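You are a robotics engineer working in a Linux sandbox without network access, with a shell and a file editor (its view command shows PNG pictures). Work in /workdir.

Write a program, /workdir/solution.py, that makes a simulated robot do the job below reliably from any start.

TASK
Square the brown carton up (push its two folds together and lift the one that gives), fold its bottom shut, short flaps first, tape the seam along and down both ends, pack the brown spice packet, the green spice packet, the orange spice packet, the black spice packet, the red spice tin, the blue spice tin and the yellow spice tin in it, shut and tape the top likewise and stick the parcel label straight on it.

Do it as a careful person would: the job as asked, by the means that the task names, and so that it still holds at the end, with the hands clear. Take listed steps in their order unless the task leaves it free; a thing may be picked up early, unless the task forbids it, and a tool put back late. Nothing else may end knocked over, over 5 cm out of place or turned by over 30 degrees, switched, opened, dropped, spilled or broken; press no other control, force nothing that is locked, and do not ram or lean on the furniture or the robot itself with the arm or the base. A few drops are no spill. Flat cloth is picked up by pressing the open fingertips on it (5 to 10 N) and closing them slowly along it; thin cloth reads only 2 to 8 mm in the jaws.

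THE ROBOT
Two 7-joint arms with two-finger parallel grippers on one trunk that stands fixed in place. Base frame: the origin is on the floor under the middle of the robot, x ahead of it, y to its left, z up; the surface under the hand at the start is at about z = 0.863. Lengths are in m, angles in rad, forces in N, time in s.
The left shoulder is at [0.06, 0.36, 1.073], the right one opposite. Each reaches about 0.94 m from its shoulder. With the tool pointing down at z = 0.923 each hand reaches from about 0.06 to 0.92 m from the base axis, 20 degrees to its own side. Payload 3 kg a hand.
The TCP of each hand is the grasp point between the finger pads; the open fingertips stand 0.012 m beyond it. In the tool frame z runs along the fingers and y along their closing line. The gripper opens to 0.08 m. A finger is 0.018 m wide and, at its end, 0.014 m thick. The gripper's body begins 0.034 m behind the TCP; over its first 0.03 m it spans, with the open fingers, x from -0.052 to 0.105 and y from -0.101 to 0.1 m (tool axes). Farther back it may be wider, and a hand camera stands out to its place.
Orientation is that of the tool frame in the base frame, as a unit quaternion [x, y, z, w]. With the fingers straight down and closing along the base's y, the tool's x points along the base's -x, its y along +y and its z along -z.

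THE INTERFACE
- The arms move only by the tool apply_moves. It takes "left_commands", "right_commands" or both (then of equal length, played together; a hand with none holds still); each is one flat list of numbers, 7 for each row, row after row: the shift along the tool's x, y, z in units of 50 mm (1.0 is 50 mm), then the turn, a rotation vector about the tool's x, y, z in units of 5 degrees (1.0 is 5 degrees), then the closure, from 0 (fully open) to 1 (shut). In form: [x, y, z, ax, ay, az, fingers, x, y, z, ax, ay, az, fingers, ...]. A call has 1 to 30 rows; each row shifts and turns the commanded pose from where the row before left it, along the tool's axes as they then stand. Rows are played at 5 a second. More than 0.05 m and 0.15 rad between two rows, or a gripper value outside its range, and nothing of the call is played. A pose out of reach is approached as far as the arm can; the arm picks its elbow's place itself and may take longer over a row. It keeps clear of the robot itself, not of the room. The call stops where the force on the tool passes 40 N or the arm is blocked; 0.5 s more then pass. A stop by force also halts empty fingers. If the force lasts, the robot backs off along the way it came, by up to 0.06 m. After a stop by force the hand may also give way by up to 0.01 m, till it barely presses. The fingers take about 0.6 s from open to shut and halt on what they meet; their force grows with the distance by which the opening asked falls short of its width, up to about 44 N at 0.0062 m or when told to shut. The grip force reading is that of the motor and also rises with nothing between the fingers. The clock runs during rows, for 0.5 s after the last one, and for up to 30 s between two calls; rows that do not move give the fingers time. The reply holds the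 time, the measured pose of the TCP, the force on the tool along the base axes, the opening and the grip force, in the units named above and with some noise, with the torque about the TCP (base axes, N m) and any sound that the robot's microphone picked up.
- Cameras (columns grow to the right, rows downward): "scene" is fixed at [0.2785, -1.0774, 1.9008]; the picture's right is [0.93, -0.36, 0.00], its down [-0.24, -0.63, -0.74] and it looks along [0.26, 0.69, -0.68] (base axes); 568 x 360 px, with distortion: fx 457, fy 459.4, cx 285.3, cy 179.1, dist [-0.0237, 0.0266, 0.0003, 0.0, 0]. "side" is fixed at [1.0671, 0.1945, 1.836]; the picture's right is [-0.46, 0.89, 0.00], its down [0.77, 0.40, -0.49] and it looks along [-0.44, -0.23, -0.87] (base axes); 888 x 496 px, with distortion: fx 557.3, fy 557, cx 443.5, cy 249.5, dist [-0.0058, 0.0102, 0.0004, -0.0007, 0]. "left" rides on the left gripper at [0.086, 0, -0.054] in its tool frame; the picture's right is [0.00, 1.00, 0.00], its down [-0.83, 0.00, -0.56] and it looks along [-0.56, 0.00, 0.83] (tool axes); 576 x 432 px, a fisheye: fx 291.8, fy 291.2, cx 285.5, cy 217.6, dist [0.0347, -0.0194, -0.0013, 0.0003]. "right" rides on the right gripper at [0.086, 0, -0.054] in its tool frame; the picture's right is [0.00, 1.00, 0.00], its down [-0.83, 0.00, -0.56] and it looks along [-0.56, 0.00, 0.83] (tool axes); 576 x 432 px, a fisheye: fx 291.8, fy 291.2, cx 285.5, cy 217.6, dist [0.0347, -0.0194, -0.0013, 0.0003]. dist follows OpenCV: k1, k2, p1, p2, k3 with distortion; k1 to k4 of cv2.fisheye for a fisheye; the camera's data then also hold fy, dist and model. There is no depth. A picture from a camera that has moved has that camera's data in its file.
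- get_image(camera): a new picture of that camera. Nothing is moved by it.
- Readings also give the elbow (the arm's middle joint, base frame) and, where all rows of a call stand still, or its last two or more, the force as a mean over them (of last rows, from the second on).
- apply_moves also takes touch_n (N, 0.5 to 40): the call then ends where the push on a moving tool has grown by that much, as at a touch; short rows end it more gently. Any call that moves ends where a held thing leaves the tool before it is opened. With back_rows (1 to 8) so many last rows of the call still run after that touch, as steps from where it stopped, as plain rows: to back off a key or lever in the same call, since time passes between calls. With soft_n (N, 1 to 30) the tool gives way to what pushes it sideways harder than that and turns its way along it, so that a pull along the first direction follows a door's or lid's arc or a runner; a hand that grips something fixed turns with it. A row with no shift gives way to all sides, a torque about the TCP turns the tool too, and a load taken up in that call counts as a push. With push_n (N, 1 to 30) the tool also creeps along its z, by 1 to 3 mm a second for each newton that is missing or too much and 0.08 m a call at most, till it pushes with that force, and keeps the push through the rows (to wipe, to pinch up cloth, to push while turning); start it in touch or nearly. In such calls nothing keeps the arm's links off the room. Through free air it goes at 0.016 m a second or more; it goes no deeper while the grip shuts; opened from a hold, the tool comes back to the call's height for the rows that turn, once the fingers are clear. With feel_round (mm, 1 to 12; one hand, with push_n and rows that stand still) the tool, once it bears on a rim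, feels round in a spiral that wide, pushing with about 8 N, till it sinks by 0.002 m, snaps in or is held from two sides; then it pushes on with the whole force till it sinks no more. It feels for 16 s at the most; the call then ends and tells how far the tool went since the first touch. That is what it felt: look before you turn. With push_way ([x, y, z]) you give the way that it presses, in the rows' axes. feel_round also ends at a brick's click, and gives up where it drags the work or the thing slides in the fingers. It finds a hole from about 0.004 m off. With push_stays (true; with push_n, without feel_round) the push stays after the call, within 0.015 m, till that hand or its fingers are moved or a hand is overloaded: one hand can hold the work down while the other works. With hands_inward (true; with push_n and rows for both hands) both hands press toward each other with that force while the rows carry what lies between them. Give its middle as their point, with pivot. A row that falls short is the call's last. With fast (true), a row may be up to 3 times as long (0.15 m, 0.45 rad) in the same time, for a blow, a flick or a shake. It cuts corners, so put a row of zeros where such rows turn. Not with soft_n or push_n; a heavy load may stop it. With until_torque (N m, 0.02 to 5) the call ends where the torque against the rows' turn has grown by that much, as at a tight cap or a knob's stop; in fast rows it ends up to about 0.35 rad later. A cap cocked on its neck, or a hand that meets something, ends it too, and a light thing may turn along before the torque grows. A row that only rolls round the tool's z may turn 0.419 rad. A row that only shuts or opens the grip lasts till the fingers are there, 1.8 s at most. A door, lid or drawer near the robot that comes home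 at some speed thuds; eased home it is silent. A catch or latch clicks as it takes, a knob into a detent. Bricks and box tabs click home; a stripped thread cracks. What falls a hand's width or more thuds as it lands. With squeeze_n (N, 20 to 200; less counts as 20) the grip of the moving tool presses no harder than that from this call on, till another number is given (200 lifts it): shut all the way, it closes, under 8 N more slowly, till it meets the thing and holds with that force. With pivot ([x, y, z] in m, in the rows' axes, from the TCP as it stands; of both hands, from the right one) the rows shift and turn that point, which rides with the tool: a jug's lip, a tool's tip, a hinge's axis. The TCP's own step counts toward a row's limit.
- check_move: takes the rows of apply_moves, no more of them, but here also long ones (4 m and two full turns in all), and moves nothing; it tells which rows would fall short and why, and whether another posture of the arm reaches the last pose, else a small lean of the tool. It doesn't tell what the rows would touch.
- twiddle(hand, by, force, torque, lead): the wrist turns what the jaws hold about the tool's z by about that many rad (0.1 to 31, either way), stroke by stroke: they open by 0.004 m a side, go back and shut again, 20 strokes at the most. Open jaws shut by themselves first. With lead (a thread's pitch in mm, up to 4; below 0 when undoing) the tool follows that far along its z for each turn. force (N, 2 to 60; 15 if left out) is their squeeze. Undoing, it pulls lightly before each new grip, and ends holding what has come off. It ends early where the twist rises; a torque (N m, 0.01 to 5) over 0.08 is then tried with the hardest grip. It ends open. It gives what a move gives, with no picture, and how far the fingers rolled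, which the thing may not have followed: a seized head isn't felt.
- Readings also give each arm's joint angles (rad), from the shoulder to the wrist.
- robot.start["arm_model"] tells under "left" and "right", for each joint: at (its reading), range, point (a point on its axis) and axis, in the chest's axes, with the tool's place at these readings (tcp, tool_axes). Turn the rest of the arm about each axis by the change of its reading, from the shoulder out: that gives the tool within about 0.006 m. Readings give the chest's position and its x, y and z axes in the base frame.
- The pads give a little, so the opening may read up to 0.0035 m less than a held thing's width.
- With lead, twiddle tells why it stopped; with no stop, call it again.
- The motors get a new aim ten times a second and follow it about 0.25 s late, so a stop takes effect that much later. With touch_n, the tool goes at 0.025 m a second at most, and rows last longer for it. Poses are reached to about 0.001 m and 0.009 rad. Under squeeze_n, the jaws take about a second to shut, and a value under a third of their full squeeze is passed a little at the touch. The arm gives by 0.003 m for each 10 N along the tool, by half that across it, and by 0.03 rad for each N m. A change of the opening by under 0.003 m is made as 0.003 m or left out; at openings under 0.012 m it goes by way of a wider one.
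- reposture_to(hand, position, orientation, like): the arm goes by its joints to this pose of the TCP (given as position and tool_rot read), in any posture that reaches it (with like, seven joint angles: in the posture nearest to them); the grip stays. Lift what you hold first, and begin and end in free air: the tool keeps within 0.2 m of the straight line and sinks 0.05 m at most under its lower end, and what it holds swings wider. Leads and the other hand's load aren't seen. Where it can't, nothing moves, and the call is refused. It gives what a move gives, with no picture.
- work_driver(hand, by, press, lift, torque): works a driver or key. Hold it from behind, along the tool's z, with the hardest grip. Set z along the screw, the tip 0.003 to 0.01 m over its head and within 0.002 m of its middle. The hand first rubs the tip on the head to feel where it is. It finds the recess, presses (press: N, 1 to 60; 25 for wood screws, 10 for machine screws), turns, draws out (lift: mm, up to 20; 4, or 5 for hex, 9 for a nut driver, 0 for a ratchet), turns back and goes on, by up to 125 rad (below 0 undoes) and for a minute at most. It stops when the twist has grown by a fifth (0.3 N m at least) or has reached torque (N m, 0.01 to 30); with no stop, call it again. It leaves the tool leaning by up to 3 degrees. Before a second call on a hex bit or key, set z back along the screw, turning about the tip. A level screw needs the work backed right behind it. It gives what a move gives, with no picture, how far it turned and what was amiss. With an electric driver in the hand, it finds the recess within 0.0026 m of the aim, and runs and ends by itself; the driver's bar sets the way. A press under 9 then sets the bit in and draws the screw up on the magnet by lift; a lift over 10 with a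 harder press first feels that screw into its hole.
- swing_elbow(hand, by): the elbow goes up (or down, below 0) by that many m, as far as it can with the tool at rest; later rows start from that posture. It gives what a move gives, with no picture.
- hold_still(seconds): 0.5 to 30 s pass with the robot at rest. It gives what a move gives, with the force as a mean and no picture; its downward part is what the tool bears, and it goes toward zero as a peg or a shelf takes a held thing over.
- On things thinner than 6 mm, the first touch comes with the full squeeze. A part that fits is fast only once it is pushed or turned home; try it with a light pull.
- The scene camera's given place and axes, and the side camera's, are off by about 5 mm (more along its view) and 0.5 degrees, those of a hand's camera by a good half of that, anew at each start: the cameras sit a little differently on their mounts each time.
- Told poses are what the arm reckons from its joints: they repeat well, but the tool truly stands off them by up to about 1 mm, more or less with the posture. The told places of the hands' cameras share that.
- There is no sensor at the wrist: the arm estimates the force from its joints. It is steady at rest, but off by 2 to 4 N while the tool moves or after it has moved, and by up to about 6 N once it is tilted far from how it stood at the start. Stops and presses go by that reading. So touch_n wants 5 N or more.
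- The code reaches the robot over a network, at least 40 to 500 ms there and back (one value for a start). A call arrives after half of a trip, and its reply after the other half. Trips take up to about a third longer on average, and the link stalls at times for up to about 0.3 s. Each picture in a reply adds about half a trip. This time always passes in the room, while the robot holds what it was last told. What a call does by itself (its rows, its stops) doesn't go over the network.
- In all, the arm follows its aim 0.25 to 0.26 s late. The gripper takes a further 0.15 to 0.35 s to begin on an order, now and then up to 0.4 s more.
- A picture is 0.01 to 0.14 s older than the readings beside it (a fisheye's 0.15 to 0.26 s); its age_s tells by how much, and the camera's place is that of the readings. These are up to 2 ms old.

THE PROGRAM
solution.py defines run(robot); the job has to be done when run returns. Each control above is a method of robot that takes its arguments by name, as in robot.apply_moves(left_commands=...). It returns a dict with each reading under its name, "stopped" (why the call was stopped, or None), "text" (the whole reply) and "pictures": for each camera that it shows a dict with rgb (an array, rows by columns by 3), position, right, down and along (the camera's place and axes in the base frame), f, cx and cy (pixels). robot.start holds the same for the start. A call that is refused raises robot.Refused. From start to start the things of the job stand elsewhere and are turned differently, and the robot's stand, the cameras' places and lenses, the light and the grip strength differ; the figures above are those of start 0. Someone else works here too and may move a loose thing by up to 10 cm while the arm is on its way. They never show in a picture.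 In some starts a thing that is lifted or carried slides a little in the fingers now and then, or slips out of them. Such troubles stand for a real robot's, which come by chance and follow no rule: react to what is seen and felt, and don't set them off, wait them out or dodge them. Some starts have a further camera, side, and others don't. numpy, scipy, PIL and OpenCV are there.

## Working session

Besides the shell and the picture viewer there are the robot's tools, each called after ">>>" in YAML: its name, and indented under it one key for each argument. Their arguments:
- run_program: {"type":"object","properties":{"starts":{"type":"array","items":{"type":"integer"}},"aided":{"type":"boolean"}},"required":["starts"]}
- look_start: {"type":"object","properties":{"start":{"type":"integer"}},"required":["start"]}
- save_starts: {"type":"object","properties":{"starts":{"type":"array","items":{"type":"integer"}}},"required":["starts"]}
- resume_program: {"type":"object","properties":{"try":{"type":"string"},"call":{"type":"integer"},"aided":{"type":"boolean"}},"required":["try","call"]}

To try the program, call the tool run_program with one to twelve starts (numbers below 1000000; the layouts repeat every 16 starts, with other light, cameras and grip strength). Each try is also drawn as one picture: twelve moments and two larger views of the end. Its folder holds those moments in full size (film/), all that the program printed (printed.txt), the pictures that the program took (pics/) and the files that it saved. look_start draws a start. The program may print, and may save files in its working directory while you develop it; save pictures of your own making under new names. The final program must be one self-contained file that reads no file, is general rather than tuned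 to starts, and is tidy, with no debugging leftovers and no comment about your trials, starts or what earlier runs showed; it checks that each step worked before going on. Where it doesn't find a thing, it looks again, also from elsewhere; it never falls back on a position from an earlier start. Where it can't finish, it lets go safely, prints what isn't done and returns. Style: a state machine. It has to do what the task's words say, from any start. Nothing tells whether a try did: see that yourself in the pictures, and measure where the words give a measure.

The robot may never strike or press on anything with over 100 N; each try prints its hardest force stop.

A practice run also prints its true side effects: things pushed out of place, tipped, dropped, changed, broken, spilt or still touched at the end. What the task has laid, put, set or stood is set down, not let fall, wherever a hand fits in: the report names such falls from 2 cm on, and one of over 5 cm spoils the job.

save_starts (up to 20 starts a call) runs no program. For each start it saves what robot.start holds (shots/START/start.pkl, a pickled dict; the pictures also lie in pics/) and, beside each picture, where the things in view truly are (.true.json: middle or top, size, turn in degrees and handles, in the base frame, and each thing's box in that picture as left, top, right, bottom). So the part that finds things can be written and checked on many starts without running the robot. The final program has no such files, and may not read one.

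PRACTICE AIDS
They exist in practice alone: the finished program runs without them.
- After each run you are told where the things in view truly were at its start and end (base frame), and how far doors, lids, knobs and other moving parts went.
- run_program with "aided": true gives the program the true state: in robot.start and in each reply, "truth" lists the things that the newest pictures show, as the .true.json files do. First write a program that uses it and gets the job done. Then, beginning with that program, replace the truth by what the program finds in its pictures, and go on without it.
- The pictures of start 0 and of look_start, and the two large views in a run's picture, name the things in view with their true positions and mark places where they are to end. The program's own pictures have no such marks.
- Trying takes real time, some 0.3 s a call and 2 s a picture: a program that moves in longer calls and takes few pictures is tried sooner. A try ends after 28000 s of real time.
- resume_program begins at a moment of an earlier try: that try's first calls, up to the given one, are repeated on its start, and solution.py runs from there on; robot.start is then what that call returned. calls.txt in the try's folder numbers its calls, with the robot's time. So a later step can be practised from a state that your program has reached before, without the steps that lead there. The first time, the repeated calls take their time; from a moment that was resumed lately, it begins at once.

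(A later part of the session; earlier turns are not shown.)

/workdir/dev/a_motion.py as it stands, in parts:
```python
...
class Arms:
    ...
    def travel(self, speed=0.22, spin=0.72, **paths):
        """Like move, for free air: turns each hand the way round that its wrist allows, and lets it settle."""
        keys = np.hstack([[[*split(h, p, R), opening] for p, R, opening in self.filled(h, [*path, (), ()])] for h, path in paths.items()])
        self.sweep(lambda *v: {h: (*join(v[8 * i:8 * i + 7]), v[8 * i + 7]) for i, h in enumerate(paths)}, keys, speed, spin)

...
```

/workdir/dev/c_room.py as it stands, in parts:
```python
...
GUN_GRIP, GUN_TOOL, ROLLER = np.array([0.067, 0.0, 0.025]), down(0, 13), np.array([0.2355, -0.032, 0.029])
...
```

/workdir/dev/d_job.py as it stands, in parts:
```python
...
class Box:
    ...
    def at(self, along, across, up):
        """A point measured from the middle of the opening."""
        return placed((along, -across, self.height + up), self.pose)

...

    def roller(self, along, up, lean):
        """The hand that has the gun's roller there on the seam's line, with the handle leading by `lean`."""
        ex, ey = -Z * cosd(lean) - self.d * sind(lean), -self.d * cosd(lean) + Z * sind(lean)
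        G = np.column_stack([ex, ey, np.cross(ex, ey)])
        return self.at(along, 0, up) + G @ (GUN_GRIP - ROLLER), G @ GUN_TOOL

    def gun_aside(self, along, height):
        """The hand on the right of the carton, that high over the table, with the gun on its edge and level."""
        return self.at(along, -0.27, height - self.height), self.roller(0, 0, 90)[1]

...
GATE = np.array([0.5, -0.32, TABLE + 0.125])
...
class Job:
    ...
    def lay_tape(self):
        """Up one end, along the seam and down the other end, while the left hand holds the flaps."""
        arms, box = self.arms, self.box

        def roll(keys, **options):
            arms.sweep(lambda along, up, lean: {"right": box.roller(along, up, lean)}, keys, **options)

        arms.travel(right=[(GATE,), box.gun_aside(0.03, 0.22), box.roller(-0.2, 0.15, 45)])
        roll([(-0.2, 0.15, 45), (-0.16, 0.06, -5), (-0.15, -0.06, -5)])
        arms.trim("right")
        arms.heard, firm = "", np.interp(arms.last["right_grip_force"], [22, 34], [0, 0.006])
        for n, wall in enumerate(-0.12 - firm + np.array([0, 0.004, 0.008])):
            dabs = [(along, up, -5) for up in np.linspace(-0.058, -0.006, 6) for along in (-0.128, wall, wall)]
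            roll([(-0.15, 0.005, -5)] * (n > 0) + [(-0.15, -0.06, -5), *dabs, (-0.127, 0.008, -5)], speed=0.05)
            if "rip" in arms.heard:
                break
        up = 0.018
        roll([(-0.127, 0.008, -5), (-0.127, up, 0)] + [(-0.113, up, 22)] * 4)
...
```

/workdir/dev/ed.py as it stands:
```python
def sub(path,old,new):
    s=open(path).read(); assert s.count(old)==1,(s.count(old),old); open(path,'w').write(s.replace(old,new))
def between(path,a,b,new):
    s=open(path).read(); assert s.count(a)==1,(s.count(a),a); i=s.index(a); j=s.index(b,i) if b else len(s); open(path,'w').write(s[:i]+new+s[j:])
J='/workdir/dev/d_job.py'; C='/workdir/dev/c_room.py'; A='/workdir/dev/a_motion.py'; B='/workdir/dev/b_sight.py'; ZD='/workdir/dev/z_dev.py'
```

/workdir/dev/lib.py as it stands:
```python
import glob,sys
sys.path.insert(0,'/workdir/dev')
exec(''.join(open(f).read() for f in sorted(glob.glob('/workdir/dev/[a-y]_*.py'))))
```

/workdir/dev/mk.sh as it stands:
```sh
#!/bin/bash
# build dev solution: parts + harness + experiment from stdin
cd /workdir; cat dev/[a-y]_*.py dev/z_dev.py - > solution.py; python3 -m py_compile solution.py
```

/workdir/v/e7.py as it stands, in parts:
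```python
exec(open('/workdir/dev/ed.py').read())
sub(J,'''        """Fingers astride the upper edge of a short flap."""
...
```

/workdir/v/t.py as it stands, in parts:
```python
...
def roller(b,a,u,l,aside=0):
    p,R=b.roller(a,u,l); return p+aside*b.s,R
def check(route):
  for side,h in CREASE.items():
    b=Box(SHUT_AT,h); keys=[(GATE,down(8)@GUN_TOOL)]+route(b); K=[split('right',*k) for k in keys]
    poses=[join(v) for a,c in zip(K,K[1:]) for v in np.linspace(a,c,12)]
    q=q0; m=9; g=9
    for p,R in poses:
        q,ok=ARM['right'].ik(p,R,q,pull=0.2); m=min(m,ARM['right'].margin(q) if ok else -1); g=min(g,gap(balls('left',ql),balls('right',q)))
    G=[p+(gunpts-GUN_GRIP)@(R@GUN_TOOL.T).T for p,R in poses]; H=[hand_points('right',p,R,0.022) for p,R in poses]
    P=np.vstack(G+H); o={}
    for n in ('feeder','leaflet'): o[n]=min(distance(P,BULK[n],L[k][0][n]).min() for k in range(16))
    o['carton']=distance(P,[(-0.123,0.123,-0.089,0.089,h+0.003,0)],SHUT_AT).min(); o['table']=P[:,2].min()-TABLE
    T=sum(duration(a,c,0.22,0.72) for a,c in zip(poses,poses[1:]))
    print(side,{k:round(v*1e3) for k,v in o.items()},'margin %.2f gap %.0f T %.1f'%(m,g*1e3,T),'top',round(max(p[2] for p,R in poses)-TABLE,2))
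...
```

```bash
cd /workdir; sed -i 's/down(8)@GUN_TOOL/turn(Z,8)@GUN_TOOL/' v/t.py; python3 v/t.py
```

```text
bottom {'feeder': 83, 'leaflet': 67, 'carton': 13, 'table': 87} margin 0.34 gap 76 T 5.8 top 0.48
top {'feeder': 83, 'leaflet': 32, 'carton': 13, 'table': 26} margin 0.34 gap 58 T 5.9 top 0.39
bottom {'feeder': 69, 'leaflet': 58, 'carton': 13, 'table': 91} margin 0.35 gap 132 T 4.6 top 0.32
top {'feeder': 69, 'leaflet': 24, 'carton': 13, 'table': 26} margin 0.35 gap 122 T 4.7 top 0.25
bottom {'feeder': 63, 'leaflet': 46, 'carton': 13, 'table': 63} margin 0.35 gap 132 T 4.1 top 0.31
top {'feeder': 63, 'leaflet': 29, 'carton': 13, 'table': 26} margin 0.35 gap 126 T 4.1 top 0.27
bottom {'feeder': 68, 'leaflet': 49, 'carton': 13, 'table': 70} margin 0.35 gap 138 T 3.9 top 0.3
top {'feeder': 68, 'leaflet': 37, 'carton': 16, 'table': 36} margin 0.35 gap 129 T 4.0 top 0.28
```

```bash
cd /workdir; python3 - <<'E'
exec(open('dev/ed.py').read())
sub(J,'''    def roller(self, along, up, lean):
        """The hand that has the gun's roller there on the seam's line, with the handle leading by `lean`."""''','''    def roller(self, along, up, lean, across=0.0):
        """The hand that has the gun's roller there, with the handle leading by `lean`."""''')
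sub(J,'''self.at(along, 0, up) + G @ (GUN_GRIP''','''self.at(along, across, up) + G @ (GUN_GRIP''')
sub(J,'''        arms.travel(right=[(GATE,), box.gun_aside(0.03, 0.22), box.roller(-0.2, 0.15, 45)])
        roll([(-0.2, 0.15, 45), (-0.16, 0.06, -5), (-0.15, -0.06, -5)])
''','''        arms.travel(right=[(GATE,), box.roller(-0.155, 0.11 - box.height, 10, -0.18), box.roller(-0.155, -0.05, -5), box.roller(-0.15, -0.06, -5)])
''')
E
echo "def run(robot): dev(robot)" | dev/mk.sh
```

```text
(no output)
```

>>> run_program:
  starts: [48,49,50,51,52,53,54,55]

```text
start 48: the program ran to its end; ended at 1131 s after 486 calls; force stops 0; side effects: none; picture: runs/094_start48/film.png
truly, at the start (base frame, m): brown carton middle [0.641, -0.033, 0.865], turned -95.0 degrees; spice packet middle [0.612, 0.194, 0.882], turned -136.0 degrees; brown carton inside top [0.596, -0.029, 0.951], turned -95.0 degrees; spice packet middle [0.784, 0.318, 0.882], turned 28.0 degrees; spice packet middle [0.708, 0.173, 0.882], turned -159.0 degrees; spice packet middle [0.617, 0.358, 0.882], turned 15.0 degrees; spice tin middle [0.496, 0.38, 0.882], turned 55.0 degrees; spice tin middle [0.414, 0.138, 0.882], turned 64.0 degrees; spice tin middle [0.442, 0.253, 0.882], turned -59.0 degrees; parcel label middle [0.662, -0.548, 0.938], turned -79.0 degrees; brown carton back wall middle [0.626, -0.202, 0.875], turned to 178.0 degrees (shut 90.0, open 0.0); brown carton right wall middle [0.623, -0.237, 0.868], turned to 2.0 degrees (shut 90.0, open 0.0); brown carton back top flap middle [0.719, -0.21, 0.875], turned to 0.0 degrees (shut 90.0, open 0.0); brown carton back bottom flap middle [0.532, -0.194, 0.875], turned to 0.0 degrees (shut 90.0, open 0.0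); brown carton right top flap middle [0.712, -0.245, 0.868], turned to -0.0 degrees (shut 90.0, open 0.0); brown carton right bottom flap middle [0.533, -0.229, 0.868], turned to -0.0 degrees (shut 90.0, open 0.0)
truly, at the end (base frame, m): brown carton middle [0.529, -0.068, 0.915], turned 174.0 degrees; spice packet middle [0.628, 0.054, 0.889], turned -78.0 degrees; brown carton inside top [0.537, 0.018, 0.871], turned 174.0 degrees; spice packet middle [0.489, 0.063, 0.889], turned -95.0 degrees; spice packet middle [0.555, 0.057, 0.887], turned 84.0 degrees; spice tin middle [0.627, -0.015, 0.89], turned 7.0 degrees; spice tin middle [0.445, -0.001, 0.89], turned 56.0 degrees; spice tin middle [0.535, -0.009, 0.886], turned -97.0 degrees; parcel label middle [0.529, -0.021, 0.969], turned -95.0 degrees; red tape gun middle [0.735, -0.395, 0.892], turned 5.0 degrees; label feeder middle [0.688, -0.542, 0.9], turned -79.0 degrees; brown carton back top flap middle [0.54, 0.062, 0.966], turned to 90.2 degrees (shut 90.0, open 0.0); brown carton right top flap middle [0.458, 0.026, 0.962], turned to 90.0 degrees (shut 90.0, open 0.0); brown carton back wall middle [0.544, 0.105, 0.915], turned to 90.6 degrees (shut 90.0, open 0.0); brown carton left top flap middle [0.615, 0.01, 0.962], turned to 90.0 degrees (shut 90.0, open 0.0); brown carton front top flap middle [0.533, -0.025, 0.966], turned to 90.2 degrees (shut 90.0, open 0.0)
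truly, parts that move: brown carton back wall turns from 90 (shut) to 0 (open) degrees: 178 at the start, 90.5 to 178 on the way, 90.6 at the end; brown carton right wall turns from 90 (shut) to 0 (open) degrees: 2 at the start, 2 to 132.4 on the way, 89.4 at the end; brown carton back top flap turns from 90 (shut) to 0 (open) degrees: 0 at the start, 0 to 90.3 on the way, 90.2 at the end; brown carton back bottom flap turns from 90 (shut) to 0 (open) degrees: 0 at the start, -0.1 to 90.3 on the way, 90 at the end; brown carton right top flap turns from 90 (shut) to 0 (open) degrees: -0 at the start, -0.4 to 120.1 on the way, 90 at the end; brown carton right bottom flap turns from 90 (shut) to 0 (open) degrees: -0 at the start, -0.9 to 120 on the way, 89.7 at the end; brown carton left bottom flap turns from 90 (shut) to 0 (open) degrees: 0 at the start, -1 to 115.4 on the way, 89.7 at the end; brown carton left wall turns from 90 (shut) to 0 (open) degrees: 2 at the start, 2 to 132.4 on the way, 89.4 at the end
clear: not where it was: brown
clear: the held thing has slipped out

start 49: the program ran to its end; ended at 1174 s after 531 calls; force stops 0; side effects: none; picture: runs/094_start49/film.png
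truly, at the start (base frame, m): brown carton middle [0.629, -0.116, 0.865], turned -58.0 degrees; spice packet middle [0.874, 0.287, 0.882], turned -166.0 degrees; brown carton inside top [0.591, -0.14, 0.951], turned -58.0 degrees; spice packet middle [0.425, 0.051, 0.882], turned 24.0 degrees; spice packet middle [0.657, 0.184, 0.882], turned -171.0 degrees; spice packet middle [0.781, 0.154, 0.882], turned -98.0 degrees; spice tin middle [0.608, 0.086, 0.882], turned -100.0 degrees; spice tin middle [0.618, 0.306, 0.882], turned 50.0 degrees; spice tin middle [0.467, 0.267, 0.882], turned -22.0 degrees; parcel label middle [0.767, -0.65, 0.938], turned -81.0 degrees; brown carton back wall middle [0.719, -0.261, 0.875], turned to 178.0 degrees (shut 90.0, open 0.0); brown carton back bottom flap middle [0.639, -0.31, 0.875], turned to 0.0 degrees (shut 90.0, open 0.0); brown carton left wall middle [0.61, -0.087, 0.872], turned to 2.0 degrees (shut 90.0, open 0.0); brown carton front bottom flap middle [0.549, -0.166, 0.865], turned to 0.0 degrees (shut 90.0, open 0.0); brown carton left bottom flap middle [0.534, -0.134, 0.872], turned to 0.0 degrees (shut 90.0, open 0.0); brown carton back top flap middle [0.798, -0.211, 0.875], turned to 0.0 degrees (shut 90.0, open 0.0)
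truly, at the end (base frame, m): brown carton middle [0.533, -0.069, 0.915], turned 175.0 degrees; spice packet middle [0.63, 0.054, 0.889], turned -75.0 degrees; brown carton inside top [0.54, 0.017, 0.871], turned 175.0 degrees; spice packet middle [0.449, 0.07, 0.889], turned -101.0 degrees; spice packet middle [0.495, 0.066, 0.889], turned 79.0 degrees; spice packet middle [0.557, 0.056, 0.887], turned 85.0 degrees; spice tin middle [0.627, -0.018, 0.89], turned -129.0 degrees; spice tin middle [0.448, -0.005, 0.89], turned 6.0 degrees; spice tin middle [0.537, -0.01, 0.886], turned -65.0 degrees; parcel label middle [0.534, -0.022, 0.968], turned -95.0 degrees; red tape gun middle [0.556, -0.498, 0.892], turned 2.0 degrees; brown carton back top flap middle [0.542, 0.061, 0.966], turned to 90.2 degrees (shut 90.0, open 0.0); brown carton right top flap middle [0.461, 0.024, 0.962], turned to 90.0 degrees (shut 90.0, open 0.0); brown carton back wall middle [0.546, 0.104, 0.915], turned to 90.7 degrees (shut 90.0, open 0.0); brown carton left top flap middle [0.618, 0.01, 0.962], turned to 90.0 degrees (shut 90.0, open 0.0); brown carton front top flap middle [0.536, -0.026, 0.966], turned to 90.2 degrees (shut 90.0, open 0.0)
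truly, parts that move: brown carton back wall turns from 90 (shut) to 0 (open) degrees: 178 at the start, 47.8 to 178 on the way, 90.7 at the end; brown carton back bottom flap turns from 90 (shut) to 0 (open) degrees: 0 at the start, -0.5 to 90.3 on the way, 90 at the end; brown carton left wall turns from 90 (shut) to 0 (open) degrees: 2 at the start, 2 to 132.2 on the way, 89.3 at the end; brown carton front bottom flap turns from 90 (shut) to 0 (open) degrees: 0 at the start, 0 to 90.3 on the way, 90 at the end; brown carton left bottom flap turns from 90 (shut) to 0 (open) degrees: 0 at the start, -0.2 to 119.7 on the way, 89.7 at the end; brown carton back top flap turns from 90 (shut) to 0 (open) degrees: 0 at the start, 0 to 90.3 on the way, 90.2 at the end; brown carton right bottom flap turns from 90 (shut) to 0 (open) degrees: -0 at the start, -0.7 to 120.6 on the way, 89.7 at the end; brown carton left top flap turns from 90 (shut) to 0 (open) degrees: 0 at the start, -1.5 to 116.5 on the way, 90 at the end
clear: not where it was: green
tape: the held thing has slipped out

start 50: the program ran to its end; ended at 1288 s after 631 calls; force stops 0; side effects: parcel tea on the floor; picture: runs/094_start50/film.png
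truly, at the start (base frame, m): brown carton middle [0.689, -0.019, 0.865], turned -90.0 degrees; spice packet middle [0.726, 0.163, 0.882], turned -81.0 degrees; brown carton inside top [0.644, -0.019, 0.951], turned -90.0 degrees; spice packet middle [0.905, 0.152, 0.882], turned -33.0 degrees; spice packet middle [0.818, 0.232, 0.882], turned -5.0 degrees; spice packet middle [0.631, 0.358, 0.882], turned -154.0 degrees; spice tin middle [0.589, 0.224, 0.882], turned 125.0 degrees; spice tin middle [0.443, 0.212, 0.882], turned -155.0 degrees; spice tin middle [0.667, 0.278, 0.882], turned -15.0 degrees; parcel label middle [0.746, -0.591, 0.938], turned -89.0 degrees; brown carton back bottom flap middle [0.596, -0.19, 0.875], turned to 0.0 degrees (shut 90.0, open 0.0); brown carton right bottom flap middle [0.601, -0.225, 0.868], turned to -0.0 degrees (shut 90.0, open 0.0); brown carton back wall middle [0.69, -0.189, 0.875], turned to 178.0 degrees (shut 90.0, open 0.0); brown carton front bottom flap middle [0.595, -0.02, 0.865], turned to 0.0 degrees (shut 90.0, open 0.0); brown carton left bottom flap middle [0.598, 0.015, 0.872], turned to 0.0 degrees (shut 90.0, open 0.0); brown carton right wall middle [0.69, -0.224, 0.868], turned to 2.0 degrees (shut 90.0, open 0.0)
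truly, at the end (base frame, m): brown carton middle [0.461, -0.118, 0.915], turned 143.0 degrees; spice packet middle [0.607, -0.064, 0.889], turned 63.0 degrees; brown carton inside top [0.514, -0.049, 0.871], turned 143.0 degrees; spice packet middle [0.468, 0.046, 0.889], turned 44.0 degrees; spice packet middle [0.501, 0.015, 0.889], turned -136.0 degrees; spice packet middle [0.549, -0.026, 0.887], turned -127.0 degrees; spice tin middle [0.569, -0.125, 0.89], turned 20.0 degrees; spice tin middle [0.283, -0.065, 0.024], turned -51.0 degrees; spice tin middle [0.667, 0.278, 0.882], turned -15.0 degrees; parcel label middle [0.746, -0.591, 0.938], turned -89.0 degrees; brown carton back top flap middle [0.564, 0.021, 1.009], turned to 0.5 degrees (shut 90.0, open 0.0); red tape gun middle [0.644, -0.413, 0.892], turned 9.0 degrees; brown carton left top flap middle [0.611, -0.122, 1.005], turned to -1.5 degrees (shut 90.0, open 0.0); brown carton back wall middle [0.565, 0.022, 0.915], turned to 90.8 degrees (shut 90.0, open 0.0); label feeder middle [0.772, -0.591, 0.9], turned -89.0 degrees; brown carton right top flap middle [0.416, 0.025, 1.005], turned to 0.4 degrees (shut 90.0, open 0.0)
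truly, parts that move: brown carton back bottom flap turns from 90 (shut) to 0 (open) degrees: 0 at the start, -1.5 to 90.3 on the way, 90.1 at the end; brown carton right bottom flap turns from 90 (shut) to 0 (open) degrees: -0 at the start, -1.5 to 119.6 on the way, 89.8 at the end; brown carton back wall turns from 90 (shut) to 0 (open) degrees: 178 at the start, 90.5 to 178 on the way, 90.8 at the end; brown carton front bottom flap turns from 90 (shut) to 0 (open) degrees: 0 at the start, 0 to 90.3 on the way, 90.1 at the end; brown carton left bottom flap turns from 90 (shut) to 0 (open) degrees: 0 at the start, -0.9 to 120.9 on the way, 89.8 at the end; brown carton right wall turns from 90 (shut) to 0 (open) degrees: 2 at the start, 2 to 131.2 on the way, 89.2 at the end; brown carton left wall turns from 90 (shut) to 0 (open) degrees: 2 at the start, 2 to 131.2 on the way, 89.2 at the end; brown carton left top flap turns from 90 (shut) to 0 (open) degrees: 0 at the start, -1.5 to 0.2 on the way, -1.5 at the end
tape: the held thing has slipped out
pack: the held thing has slipped out
pack: the held thing has slipped out
pack: can't find: blue
pack: can't find: blue
pack: can't find: blue
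pack: can't find: blue
pack: can't find: blue
pack: can't find: blue
pack: can't find: blue
Not done: the step 'pack' (top, 5 items packed) and all that follows it.

start 51: the program ran to its end; ended at 1396 s after 658 calls; force stops 0; side effects: none; picture: runs/094_start51/film.png
truly, at the start (base frame, m): brown carton middle [0.559, -0.065, 0.865], turned -160.0 degrees; spice packet middle [0.725, 0.085, 0.882], turned -144.0 degrees; brown carton inside top [0.544, -0.023, 0.951], turned -160.0 degrees; spice packet middle [0.529, 0.157, 0.882], turned -87.0 degrees; spice packet middle [0.482, 0.28, 0.882], turned 118.0 degrees; spice packet middle [0.761, 0.348, 0.882], turned 143.0 degrees; spice tin middle [0.496, 0.448, 0.882], turned -153.0 degrees; spice tin middle [0.625, 0.27, 0.882], turned -81.0 degrees; spice tin middle [0.645, 0.346, 0.882], turned 117.0 degrees; parcel label middle [0.698, -0.514, 0.938], turned -82.0 degrees; brown carton back top flap middle [0.432, -0.211, 0.875], turned to 0.0 degrees (shut 90.0, open 0.0); brown carton front top flap middle [0.592, -0.153, 0.865], turned to 0.0 degrees (shut 90.0, open 0.0); brown carton left top flap middle [0.623, -0.137, 0.872], turned to 0.0 degrees (shut 90.0, open 0.0); brown carton back wall middle [0.4, -0.123, 0.875], turned to 178.0 degrees (shut 90.0, open 0.0); brown carton left wall middle [0.592, -0.053, 0.872], turned to 2.0 degrees (shut 90.0, open 0.0); brown carton right top flap middle [0.398, -0.22, 0.868], turned to -0.0 degrees (shut 90.0, open 0.0)
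truly, at the end (base frame, m): brown carton middle [0.529, -0.067, 0.915], turned 175.0 degrees; spice packet middle [0.63, 0.053, 0.889], turned 97.0 degrees; brown carton inside top [0.537, 0.019, 0.871], turned 175.0 degrees; spice packet middle [0.444, 0.067, 0.889], turned 82.0 degrees; spice packet middle [0.49, 0.063, 0.889], turned -97.0 degrees; spice packet middle [0.554, 0.055, 0.887], turned 85.0 degrees; spice tin middle [0.626, -0.019, 0.89], turned 141.0 degrees; spice tin middle [0.445, -0.001, 0.89], turned -151.0 degrees; spice tin middle [0.536, -0.008, 0.886], turned 71.0 degrees; parcel label middle [0.531, -0.021, 0.968], turned -95.0 degrees; red tape gun middle [0.606, -0.339, 0.892], turned 11.0 degrees; label feeder middle [0.724, -0.51, 0.9], turned -82.0 degrees; brown carton back top flap middle [0.539, 0.063, 0.966], turned to 90.2 degrees (shut 90.0, open 0.0); brown carton right top flap middle [0.458, 0.026, 0.962], turned to 90.0 degrees (shut 90.0, open 0.0); brown carton back wall middle [0.543, 0.106, 0.915], turned to 90.6 degrees (shut 90.0, open 0.0); brown carton left top flap middle [0.614, 0.012, 0.962], turned to 90.0 degrees (shut 90.0, open 0.0)
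truly, parts that move: brown carton back top flap turns from 90 (shut) to 0 (open) degrees: 0 at the start, 0 to 90.3 on the way, 90.2 at the end; brown carton front top flap turns from 90 (shut) to 0 (open) degrees: 0 at the start, 0 to 90.3 on the way, 90.2 at the end; brown carton left top flap turns from 90 (shut) to 0 (open) degrees: 0 at the start, -1.5 to 118.1 on the way, 90 at the end; brown carton back wall turns from 90 (shut) to 0 (open) degrees: 178 at the start, 90.1 to 178 on the way, 90.6 at the end; brown carton left wall turns from 90 (shut) to 0 (open) degrees: 2 at the start, 2 to 131.3 on the way, 89.4 at the end; brown carton right top flap turns from 90 (shut) to 0 (open) degrees: -0 at the start, -0.3 to 121.1 on the way, 90 at the end; brown carton right wall turns from 90 (shut) to 0 (open) degrees: 2 at the start, 2 to 131.3 on the way, 89.4 at the end; brown carton left bottom flap turns from 90 (shut) to 0 (open) degrees: 0 at the start, -0.6 to 120 on the way, 89.7 at the end
clear: the held thing has slipped out
clear: the held thing has slipped out
pack: not where it was: brown
pack: not where it was: brown
pack: not where it was: brown
pack: the held thing has slipped out
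pack: the held thing has slipped out
tape: the held thing has slipped out

start 52: the program ran to its end; ended at 1342 s after 600 calls; force stops 0; side effects: none; picture: runs/094_start52/film.png
truly, at the start (base frame, m): brown carton middle [0.627, -0.018, 0.865], turned -91.0 degrees; spice packet middle [0.581, 0.194, 0.882], turned -63.0 degrees; brown carton inside top [0.582, -0.017, 0.951], turned -91.0 degrees; spice packet middle [0.528, 0.305, 0.882], turned 166.0 degrees; spice packet middle [0.74, 0.237, 0.882], turned -49.0 degrees; spice packet middle [0.834, 0.336, 0.882], turned 168.0 degrees; spice tin middle [0.498, 0.204, 0.882], turned 84.0 degrees; spice tin middle [0.397, 0.052, 0.882], turned -33.0 degrees; spice tin middle [0.434, 0.32, 0.882], turned -63.0 degrees; parcel label middle [0.683, -0.546, 0.938], turned -93.0 degrees; brown carton back wall middle [0.624, -0.187, 0.875], turned to 178.0 degrees (shut 90.0, open 0.0); brown carton back bottom flap middle [0.53, -0.186, 0.875], turned to 0.0 degrees (shut 90.0, open 0.0); brown carton front bottom flap middle [0.533, -0.016, 0.865], turned to 0.0 degrees (shut 90.0, open 0.0); brown carton back top flap middle [0.718, -0.189, 0.875], turned to 0.0 degrees (shut 90.0, open 0.0); brown carton left wall middle [0.628, 0.018, 0.872], turned to 2.0 degrees (shut 90.0, open 0.0); brown carton left bottom flap middle [0.538, 0.019, 0.872], turned to 0.0 degrees (shut 90.0, open 0.0)
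truly, at the end (base frame, m): brown carton middle [0.529, -0.068, 0.915], turned 176.0 degrees; spice packet middle [0.628, 0.053, 0.889], turned 98.0 degrees; brown carton inside top [0.535, 0.019, 0.871], turned 176.0 degrees; spice packet middle [0.446, 0.068, 0.889], turned -104.0 degrees; spice packet middle [0.49, 0.061, 0.889], turned 75.0 degrees; spice packet middle [0.553, 0.054, 0.887], turned -95.0 degrees; spice tin middle [0.625, -0.018, 0.89], turned 52.0 degrees; spice tin middle [0.444, -0.002, 0.89], turned -57.0 degrees; spice tin middle [0.535, -0.01, 0.886], turned -121.0 degrees; parcel label middle [0.53, -0.021, 0.968], turned -94.0 degrees; red tape gun middle [0.531, -0.387, 0.892], turned 13.0 degrees; label feeder middle [0.709, -0.547, 0.9], turned -93.0 degrees; brown carton back top flap middle [0.537, 0.062, 0.966], turned to 90.2 degrees (shut 90.0, open 0.0); brown carton right top flap middle [0.456, 0.025, 0.962], turned to 90.0 degrees (shut 90.0, open 0.0); brown carton back wall middle [0.541, 0.106, 0.915], turned to 90.3 degrees (shut 90.0, open 0.0); brown carton left top flap middle [0.613, 0.013, 0.962], turned to 90.0 degrees (shut 90.0, open 0.0)
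truly, parts that move: brown carton back wall turns from 90 (shut) to 0 (open) degrees: 178 at the start, 90.3 to 178 on the way, 90.3 at the end; brown carton back bottom flap turns from 90 (shut) to 0 (open) degrees: 0 at the start, -0.4 to 90.3 on the way, 90 at the end; brown carton front bottom flap turns from 90 (shut) to 0 (open) degrees: 0 at the start, -0.1 to 90.3 on the way, 90 at the end; brown carton back top flap turns from 90 (shut) to 0 (open) degrees: 0 at the start, 0 to 90.3 on the way, 90.2 at the end; brown carton left wall turns from 90 (shut) to 0 (open) degrees: 2 at the start, 2 to 132.4 on the way, 89.7 at the end; brown carton left bottom flap turns from 90 (shut) to 0 (open) degrees: 0 at the start, -0.9 to 116.4 on the way, 89.7 at the end; brown carton right top flap turns from 90 (shut) to 0 (open) degrees: -0 at the start, -0.3 to 116.9 on the way, 90 at the end; brown carton left top flap turns from 90 (shut) to 0 (open) degrees: 0 at the start, -1.5 to 119.6 on the way, 90 at the end
clear: the held thing has slipped out
clear: the held thing has slipped out
pack: the held thing has slipped out
pack: the held thing has slipped out
tape: the held thing has slipped out

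start 53: the program ran to its end; ended at 1046 s after 445 calls; force stops 0; side effects: none; picture: runs/094_start53/film.png
truly, at the start (base frame, m): brown carton middle [0.532, -0.01, 0.865], turned 174.0 degrees; spice packet middle [0.539, 0.234, 0.882], turned -160.0 degrees; brown carton inside top [0.536, 0.034, 0.951], turned 174.0 degrees; spice packet middle [0.582, 0.367, 0.882], turned -21.0 degrees; spice packet middle [0.8, 0.203, 0.882], turned -88.0 degrees; spice packet middle [0.773, 0.385, 0.882], turned 91.0 degrees; spice tin middle [0.456, 0.321, 0.882], turned -41.0 degrees; spice tin middle [0.442, 0.208, 0.882], turned -125.0 degrees; spice tin middle [0.651, 0.256, 0.882], turned 77.0 degrees; parcel label middle [0.687, -0.543, 0.938], turned -96.0 degrees; brown carton left top flap middle [0.558, -0.103, 0.872], turned to 0.0 degrees (shut 90.0, open 0.0); brown carton front top flap middle [0.522, -0.104, 0.865], turned to 0.0 degrees (shut 90.0, open 0.0); brown carton left wall middle [0.567, -0.014, 0.872], turned to 2.0 degrees (shut 90.0, open 0.0); brown carton left bottom flap middle [0.576, 0.076, 0.872], turned to 0.0 degrees (shut 90.0, open 0.0); brown carton front bottom flap middle [0.541, 0.083, 0.865], turned to 0.0 degrees (shut 90.0, open 0.0); carton leaflet middle [0.9, -0.082, 0.996], turned -98.0 degrees
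truly, at the end (base frame, m): brown carton middle [0.53, -0.071, 0.915], turned 174.0 degrees; spice packet middle [0.631, 0.049, 0.889], turned -82.0 degrees; brown carton inside top [0.539, 0.015, 0.871], turned 174.0 degrees; spice packet middle [0.446, 0.066, 0.889], turned 80.0 degrees; spice packet middle [0.491, 0.062, 0.889], turned 81.0 degrees; spice packet middle [0.556, 0.052, 0.887], turned -96.0 degrees; spice tin middle [0.627, -0.018, 0.89], turned -84.0 degrees; spice tin middle [0.447, -0.007, 0.89], turned -153.0 degrees; spice tin middle [0.537, -0.013, 0.886], turned 44.0 degrees; parcel label middle [0.531, -0.025, 0.968], turned -95.0 degrees; red tape gun middle [0.572, -0.416, 0.892], turned 1.0 degrees; label feeder middle [0.713, -0.546, 0.9], turned -96.0 degrees; brown carton back top flap middle [0.54, 0.059, 0.966], turned to 90.2 degrees (shut 90.0, open 0.0); brown carton right top flap middle [0.459, 0.024, 0.962], turned to 90.0 degrees (shut 90.0, open 0.0); brown carton back wall middle [0.544, 0.102, 0.915], turned to 91.2 degrees (shut 90.0, open 0.0); brown carton left top flap middle [0.615, 0.007, 0.962], turned to 90.0 degrees (shut 90.0, open 0.0)
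truly, parts that move: brown carton left top flap turns from 90 (shut) to 0 (open) degrees: 0 at the start, -1.5 to 118.4 on the way, 90 at the end; brown carton front top flap turns from 90 (shut) to 0 (open) degrees: 0 at the start, 0 to 90.3 on the way, 90.2 at the end; brown carton left wall turns from 90 (shut) to 0 (open) degrees: 2 at the start, 2 to 131.5 on the way, 88.8 at the end; brown carton left bottom flap turns from 90 (shut) to 0 (open) degrees: 0 at the start, -0.4 to 119.8 on the way, 89.7 at the end; brown carton front bottom flap turns from 90 (shut) to 0 (open) degrees: 0 at the start, 0 to 90.3 on the way, 90 at the end; brown carton back bottom flap turns from 90 (shut) to 0 (open) degrees: 0 at the start, -0.3 to 90.3 on the way, 90 at the end; brown carton right bottom flap turns from 90 (shut) to 0 (open) degrees: -0 at the start, -1.8 to 117.1 on the way, 89.7 at the end; brown carton back wall turns from 90 (shut) to 0 (open) degrees: 178 at the start, 90.4 to 178 on the way, 91.2 at the end
pack: not where it was: orange

start 54: the program ran to its end; ended at 1118 s after 488 calls; force stops 0; side effects: none; picture: runs/094_start54/film.png
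truly, at the start (base frame, m): spice packet middle [0.708, 0.224, 0.882], turned -28.0 degrees; brown carton inside top [0.626, -0.049, 0.951], turned -168.0 degrees; spice packet middle [0.566, 0.284, 0.882], turned 103.0 degrees; spice packet middle [0.859, 0.293, 0.882], turned -109.0 degrees; spice packet middle [0.709, 0.306, 0.882], turned -5.0 degrees; spice tin middle [0.523, 0.146, 0.882], turned 130.0 degrees; spice tin middle [0.701, 0.403, 0.882], turned -22.0 degrees; spice tin middle [0.463, 0.252, 0.882], turned -148.0 degrees; parcel label middle [0.7, -0.567, 0.938], turned -86.0 degrees; brown carton back wall middle [0.469, -0.128, 0.875], turned to 178.0 degrees (shut 90.0, open 0.0); brown carton left wall middle [0.67, -0.085, 0.872], turned to 2.0 degrees (shut 90.0, open 0.0); brown carton back bottom flap middle [0.45, -0.036, 0.875], turned to 0.0 degrees (shut 90.0, open 0.0); brown carton back top flap middle [0.489, -0.22, 0.875], turned to 0.0 degrees (shut 90.0, open 0.0); brown carton front bottom flap middle [0.616, -0.001, 0.865], turned to 0.0 degrees (shut 90.0, open 0.0); brown carton front top flap middle [0.655, -0.185, 0.865], turned to 0.0 degrees (shut 90.0, open 0.0); brown carton left bottom flap middle [0.651, 0.003, 0.872], turned to 0.0 degrees (shut 90.0, open 0.0)
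truly, at the end (base frame, m): brown carton middle [0.53, -0.067, 0.915], turned 174.0 degrees; brown carton inside top [0.538, 0.02, 0.871], turned 174.0 degrees; spice packet middle [0.448, 0.076, 0.889], turned -102.0 degrees; spice packet middle [0.492, 0.069, 0.889], turned 78.0 degrees; spice tin middle [0.624, -0.014, 0.89], turned 117.0 degrees; spice tin middle [0.535, -0.004, 0.886], turned 174.0 degrees; parcel label middle [0.528, -0.019, 0.968], turned -96.0 degrees; red tape gun middle [0.594, -0.376, 0.892], turned 14.0 degrees; brown carton back top flap middle [0.539, 0.063, 0.966], turned to 90.2 degrees (shut 90.0, open 0.0); label feeder middle [0.726, -0.565, 0.9], turned -86.0 degrees; brown carton right top flap middle [0.458, 0.028, 0.962], turned to 90.0 degrees (shut 90.0, open 0.0); brown carton back wall middle [0.544, 0.106, 0.915], turned to 91.1 degrees (shut 90.0, open 0.0); brown carton left top flap middle [0.615, 0.011, 0.962], turned to 90.0 degrees (shut 90.0, open 0.0); brown carton front top flap middle [0.534, -0.024, 0.966], turned to 90.2 degrees (shut 90.0, open 0.0); brown carton right wall middle [0.415, 0.032, 0.915], turned to 88.9 degrees (shut 90.0, open 0.0)
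truly, parts that move: brown carton back wall turns from 90 (shut) to 0 (open) degrees: 178 at the start, 90.9 to 178 on the way, 91.1 at the end; brown carton left wall turns from 90 (shut) to 0 (open) degrees: 2 at the start, 2 to 130.9 on the way, 88.9 at the end; brown carton back bottom flap turns from 90 (shut) to 0 (open) degrees: 0 at the start, -0.1 to 90.3 on the way, 90 at the end; brown carton back top flap turns from 90 (shut) to 0 (open) degrees: 0 at the start, 0 to 90.3 on the way, 90.2 at the end; brown carton front bottom flap turns from 90 (shut) to 0 (open) degrees: 0 at the start, 0 to 90.3 on the way, 90 at the end; brown carton front top flap turns from 90 (shut) to 0 (open) degrees: 0 at the start, 0 to 90.3 on the way, 90.2 at the end; brown carton left bottom flap turns from 90 (shut) to 0 (open) degrees: 0 at the start, -1 to 118.3 on the way, 89.7 at the end; brown carton left top flap turns from 90 (shut) to 0 (open) degrees: 0 at the start, -1.5 to 116.7 on the way, 90 at the end
pack: not where it was: blue
pack: not where it was: blue

start 55: the program ran to its end; ended at 964 s after 452 calls; force stops 0; side effects: none; picture: runs/094_start55/film.png
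truly, at the start (base frame, m): brown carton middle [0.656, 0.046, 0.865], turned -88.0 degrees; spice packet middle [0.707, 0.297, 0.882], turned -91.0 degrees; brown carton inside top [0.611, 0.045, 0.951], turned -88.0 degrees; spice packet middle [0.894, 0.273, 0.882], turned 27.0 degrees; spice packet middle [0.767, 0.421, 0.882], turned 178.0 degrees; spice packet middle [0.664, 0.414, 0.882], turned -151.0 degrees; spice tin middle [0.626, 0.216, 0.882], turned 27.0 degrees; spice tin middle [0.478, 0.198, 0.882], turned 113.0 degrees; spice tin middle [0.567, 0.301, 0.882], turned 73.0 degrees; parcel label middle [0.785, -0.483, 0.938], turned -97.0 degrees; brown carton back wall middle [0.662, -0.123, 0.875], turned to 178.0 degrees (shut 90.0, open 0.0); brown carton right wall middle [0.663, -0.159, 0.868], turned to 2.0 degrees (shut 90.0, open 0.0); brown carton back bottom flap middle [0.568, -0.127, 0.875], turned to 0.0 degrees (shut 90.0, open 0.0); brown carton right bottom flap middle [0.573, -0.162, 0.868], turned to -0.0 degrees (shut 90.0, open 0.0); brown carton back top flap middle [0.755, -0.12, 0.875], turned to 0.0 degrees (shut 90.0, open 0.0); red tape gun middle [0.646, -0.315, 0.892], turned 10.0 degrees
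truly, at the end (base frame, m): brown carton middle [0.532, -0.069, 0.915], turned 175.0 degrees; spice packet middle [0.63, 0.055, 0.889], turned 101.0 degrees; brown carton inside top [0.54, 0.017, 0.871], turned 175.0 degrees; spice packet middle [0.45, 0.071, 0.889], turned -105.0 degrees; spice packet middle [0.493, 0.063, 0.889], turned -105.0 degrees; spice packet middle [0.555, 0.057, 0.887], turned -95.0 degrees; spice tin middle [0.626, -0.015, 0.89], turned -16.0 degrees; spice tin middle [0.444, -0.002, 0.89], turned 96.0 degrees; spice tin middle [0.536, -0.011, 0.886], turned 29.0 degrees; parcel label middle [0.534, -0.023, 0.968], turned -94.0 degrees; red tape gun middle [0.65, -0.312, 0.892], turned 10.0 degrees; brown carton back top flap middle [0.54, 0.061, 0.966], turned to 90.2 degrees (shut 90.0, open 0.0); label feeder middle [0.811, -0.486, 0.9], turned -97.0 degrees; brown carton right top flap middle [0.46, 0.026, 0.962], turned to 90.0 degrees (shut 90.0, open 0.0); brown carton back wall middle [0.543, 0.104, 0.915], turned to 91.6 degrees (shut 90.0, open 0.0); brown carton left top flap middle [0.616, 0.01, 0.962], turned to 90.0 degrees (shut 90.0, open 0.0)
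truly, parts that move: brown carton back wall turns from 90 (shut) to 0 (open) degrees: 178 at the start, 90.5 to 178 on the way, 91.6 at the end; brown carton right wall turns from 90 (shut) to 0 (open) degrees: 2 at the start, 2 to 132 on the way, 88.4 at the end; brown carton back bottom flap turns from 90 (shut) to 0 (open) degrees: 0 at the start, -0.7 to 90.3 on the way, 90 at the end; brown carton right bottom flap turns from 90 (shut) to 0 (open) degrees: -0 at the start, -1.4 to 117.2 on the way, 89.7 at the end; brown carton back top flap turns from 90 (shut) to 0 (open) degrees: 0 at the start, 0 to 90.3 on the way, 90.2 at the end; brown carton left bottom flap turns from 90 (shut) to 0 (open) degrees: 0 at the start, -1.3 to 120.5 on the way, 89.7 at the end; brown carton front bottom flap turns from 90 (shut) to 0 (open) degrees: 0 at the start, 0 to 90.3 on the way, 90 at the end; brown carton left top flap turns from 90 (shut) to 0 (open) degrees: 0 at the start, -1.5 to 117.1 on the way, 90 at the end
```

```bash
cd /workdir; for f in $(ls -d runs/094*); do echo "# $f"; grep -E "held thing left|^!!|^\.\. found|^== pack \(top, try [1-9]" $f/log.txt | grep -v "slipped out" | cut -c1-100 | head -24; done
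```

```text
# runs/094_start48
.. found 
!! clear: not where it was: brown
.. found missing blue
.. found blue(0.414,0.141,3.076) 
#32  t69 L(0.5897,0.2302,0.9681) F(-1.6,0.1,-1.1) o0.0353  STOP:stopped in row 8 (left hand): the he
.. found brown(0.594,0.234,26.218) missing blue
.. found blue(0.414,0.140,-10.287) 
.. found gun(0.640,-0.420,4.688) 
.. found gun(0.610,-0.369,4.467) 
.. found brown(0.594,0.234,26.170) missing blue
.. found blue(0.372,0.170,21.572) 
.. found gun(0.611,-0.367,4.307) 
.. found gun(0.613,-0.365,3.934) 
.. found gun(0.640,-0.419,4.553) 
# runs/094_start49
.. found 
!! clear: not where it was: green
.. found brown(0.730,0.292,135.213) 
.. found gun(0.463,-0.522,2.713) 
.. found brown(0.730,0.292,135.009) green(0.349,0.152,46.061) orange(0.370,0.270,89.640) red(0.670,0
.. found gun(0.463,-0.520,2.111) 
#433  t941 R(0.5214,-0.3018,1.0061) F(-0.6,-0.4,-0.7) o0.0000  STOP:stopped in row 8 (right hand): t
.. found gun(0.401,-0.319,29.254) 
.. found gun(0.461,-0.519,2.696) 
.. found gun(0.462,-0.518,2.310) 
# runs/094_start50
.. found 
.. found gun(0.553,-0.446,9.301) 
#124  t313 R(0.4707,-0.2830,1.0882) F(-1.3,0.1,0.9) o0.0000  STOP:stopped in row 8 (right hand): the
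.. found gun upside down(0.432,0.006,-1.022) 
.. found leaflet(0.841,-0.133,-1.983) 
.. found gun upside down(0.416,-0.227,-3.352) 
.. found gun upside down(0.398,-0.299,1.195) 
.. found gun(0.413,-0.300,0.050) 
.. found gun(0.552,-0.445,9.143) 
.. found green(0.511,0.309,90.038) 
#290  t696 L(0.5596,-0.0141,1.1139) F(0.0,-1.1,-0.3) o0.0195  STOP:stopped in row 10 (left hand): th
== pack (top, try 1) @295
.. found orange(0.624,0.028,58.567) 
#398  t909 L(0.4751,0.0305,1.1134) F(0.5,-1.0,-0.8) o0.0368  STOP:stopped in row 7 (left hand): the 
== pack (top, try 1) @403
.. found missing blue
.. found missing blue
.. found missing blue
.. found missing blue
.. found missing blue
!! pack: can't find: blue
== pack (top, try 2) @436
.. found missing blue
.. found missing blue
# runs/094_start51
.. found 
#16  t30 L(0.7238,0.0833,0.9548) F(-0.9,0.3,-1.8) o0.0352  STOP:stopped in row 5 (left hand): the he
.. found brown(0.726,0.083,36.011) 
#53  t118 L(0.5101,0.3099,0.9197) F(-0.5,0.0,-1.1) o0.0352  STOP:stopped in row 14 (left hand): the 
.. found green(0.371,0.331,89.869) orange(0.512,0.312,89.798) missing brown
.. found brown(0.409,0.211,134.623) 
.. found gun(0.515,-0.374,11.255) 
.. found brown(0.511,0.310,90.251) green(0.371,0.331,89.806) orange(0.512,0.312,89.834) blue(0.591,0
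!! pack: not where it was: brown
== pack (top, try 1) @230
.. found brown(0.512,0.311,90.010) green(0.371,0.331,90.038) orange(0.512,0.312,90.248) blue(0.591,0
!! pack: not where it was: brown
== pack (top, try 2) @251
.. found brown(0.512,0.311,90.189) green(0.371,0.331,90.087) orange(0.511,0.312,89.955) blue(0.591,0
!! pack: not where it was: brown
== pack (top, try 3) @271
.. found green(0.371,0.331,89.999) orange(0.511,0.312,90.129) blue(0.591,0.429,12.157) missing brown
.. found brown(0.410,0.212,133.967) 
#376  t805 L(0.6312,0.1319,1.1136) F(-0.6,-1.0,0.2) o0.0314  STOP:stopped in row 8 (left hand): the 
== pack (top, try 1) @381
.. found black(0.665,0.174,7.030) blue(0.591,0.429,10.377) 
#476  t992 L(0.6457,0.3461,1.0883) F(-2.4,0.1,-1.6) o0.0314  STOP:stopped in row 5 (left hand): the 
== pack (top, try 1) @481
.. found yellow(0.669,0.355,1.858) 
# runs/094_start52
.. found 
#26  t58 L(0.4974,0.2056,0.9552) F(-1.9,0.1,-1.4) o0.0374  STOP:stopped in row 5 (left hand): the he
.. found brown(0.650,0.310,44.444) red(0.496,0.205,13.279) 
#42  t88 L(0.4980,0.2063,0.9538) F(-0.9,-0.1,-0.1) o0.0372  STOP:stopped in row 5 (left hand): the h
.. found brown(0.650,0.310,44.505) red(0.497,0.205,13.031) 
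.. found gun(0.441,-0.428,13.296) 
.. found brown(0.650,0.310,44.799) red(0.411,0.206,17.153) blue(0.331,0.133,27.892) 
#340  t756 L(0.3306,0.1316,1.0806) F(0.6,-0.5,0.0) o0.0343  STOP:stopped in row 4 (left hand): the h
== pack (top, try 1) @345
.. found blue(0.337,0.112,15.018) 
#394  t852 L(0.4546,0.2075,1.1129) F(-1.2,0.6,2.6) o0.0327  STOP:stopped in row 4 (left hand): the h
== pack (top, try 1) @399
.. found yellow(0.494,0.336,4.688) 
.. found gun(0.442,-0.427,13.205) 
#475  t1026 R(0.6576,-0.1877,1.1239) F(0.3,0.7,2.6) o0.0000  STOP:stopped in row 18 (right hand): th
.. found gun on its roller(0.655,-0.077,291.873) 
.. found leaflet(0.894,-0.002,-15.015) 
.. found gun on its roller(0.643,-0.084,297.639) 
.. found leaflet(0.894,-0.002,-15.038) 
.. found gun on its roller(0.642,-0.084,297.769) 
.. found leaflet(0.894,-0.002,-15.007) 
.. found gun(0.570,-0.133,321.028) 
.. found gun(0.440,-0.425,13.080) 
.. found gun(0.442,-0.424,12.880) 
# runs/094_start53
.. found 
.. found gun(0.475,-0.438,1.587) 
.. found 
!! pack: not where it was: orange
== pack (top, try 1) @224
.. found 
.. found gun(0.477,-0.435,1.128) 
.. found gun(0.478,-0.434,0.992) 
# runs/094_start54
.. found 
.. found gun(0.497,-0.417,14.267) 
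.. found brown(0.590,0.391,0.088) orange(0.471,0.371,134.680) red(0.390,0.188,30.093) 
!! pack: not where it was: blue
== pack (top, try 1) @318
.. found 
!! pack: not where it was: blue
== pack (top, try 2) @332
.. found 
.. found gun(0.501,-0.416,14.120) 
.. found gun(0.505,-0.415,13.576) 
# runs/094_start55
.. found 
.. found gun(0.556,-0.347,10.163) 
.. found green(0.550,0.411,91.039) red(0.476,0.313,-25.131) missing blue
.. found blue(0.412,0.193,24.720) 
.. found gun(0.557,-0.345,10.006) 
.. found gun(0.559,-0.343,9.312) 
```

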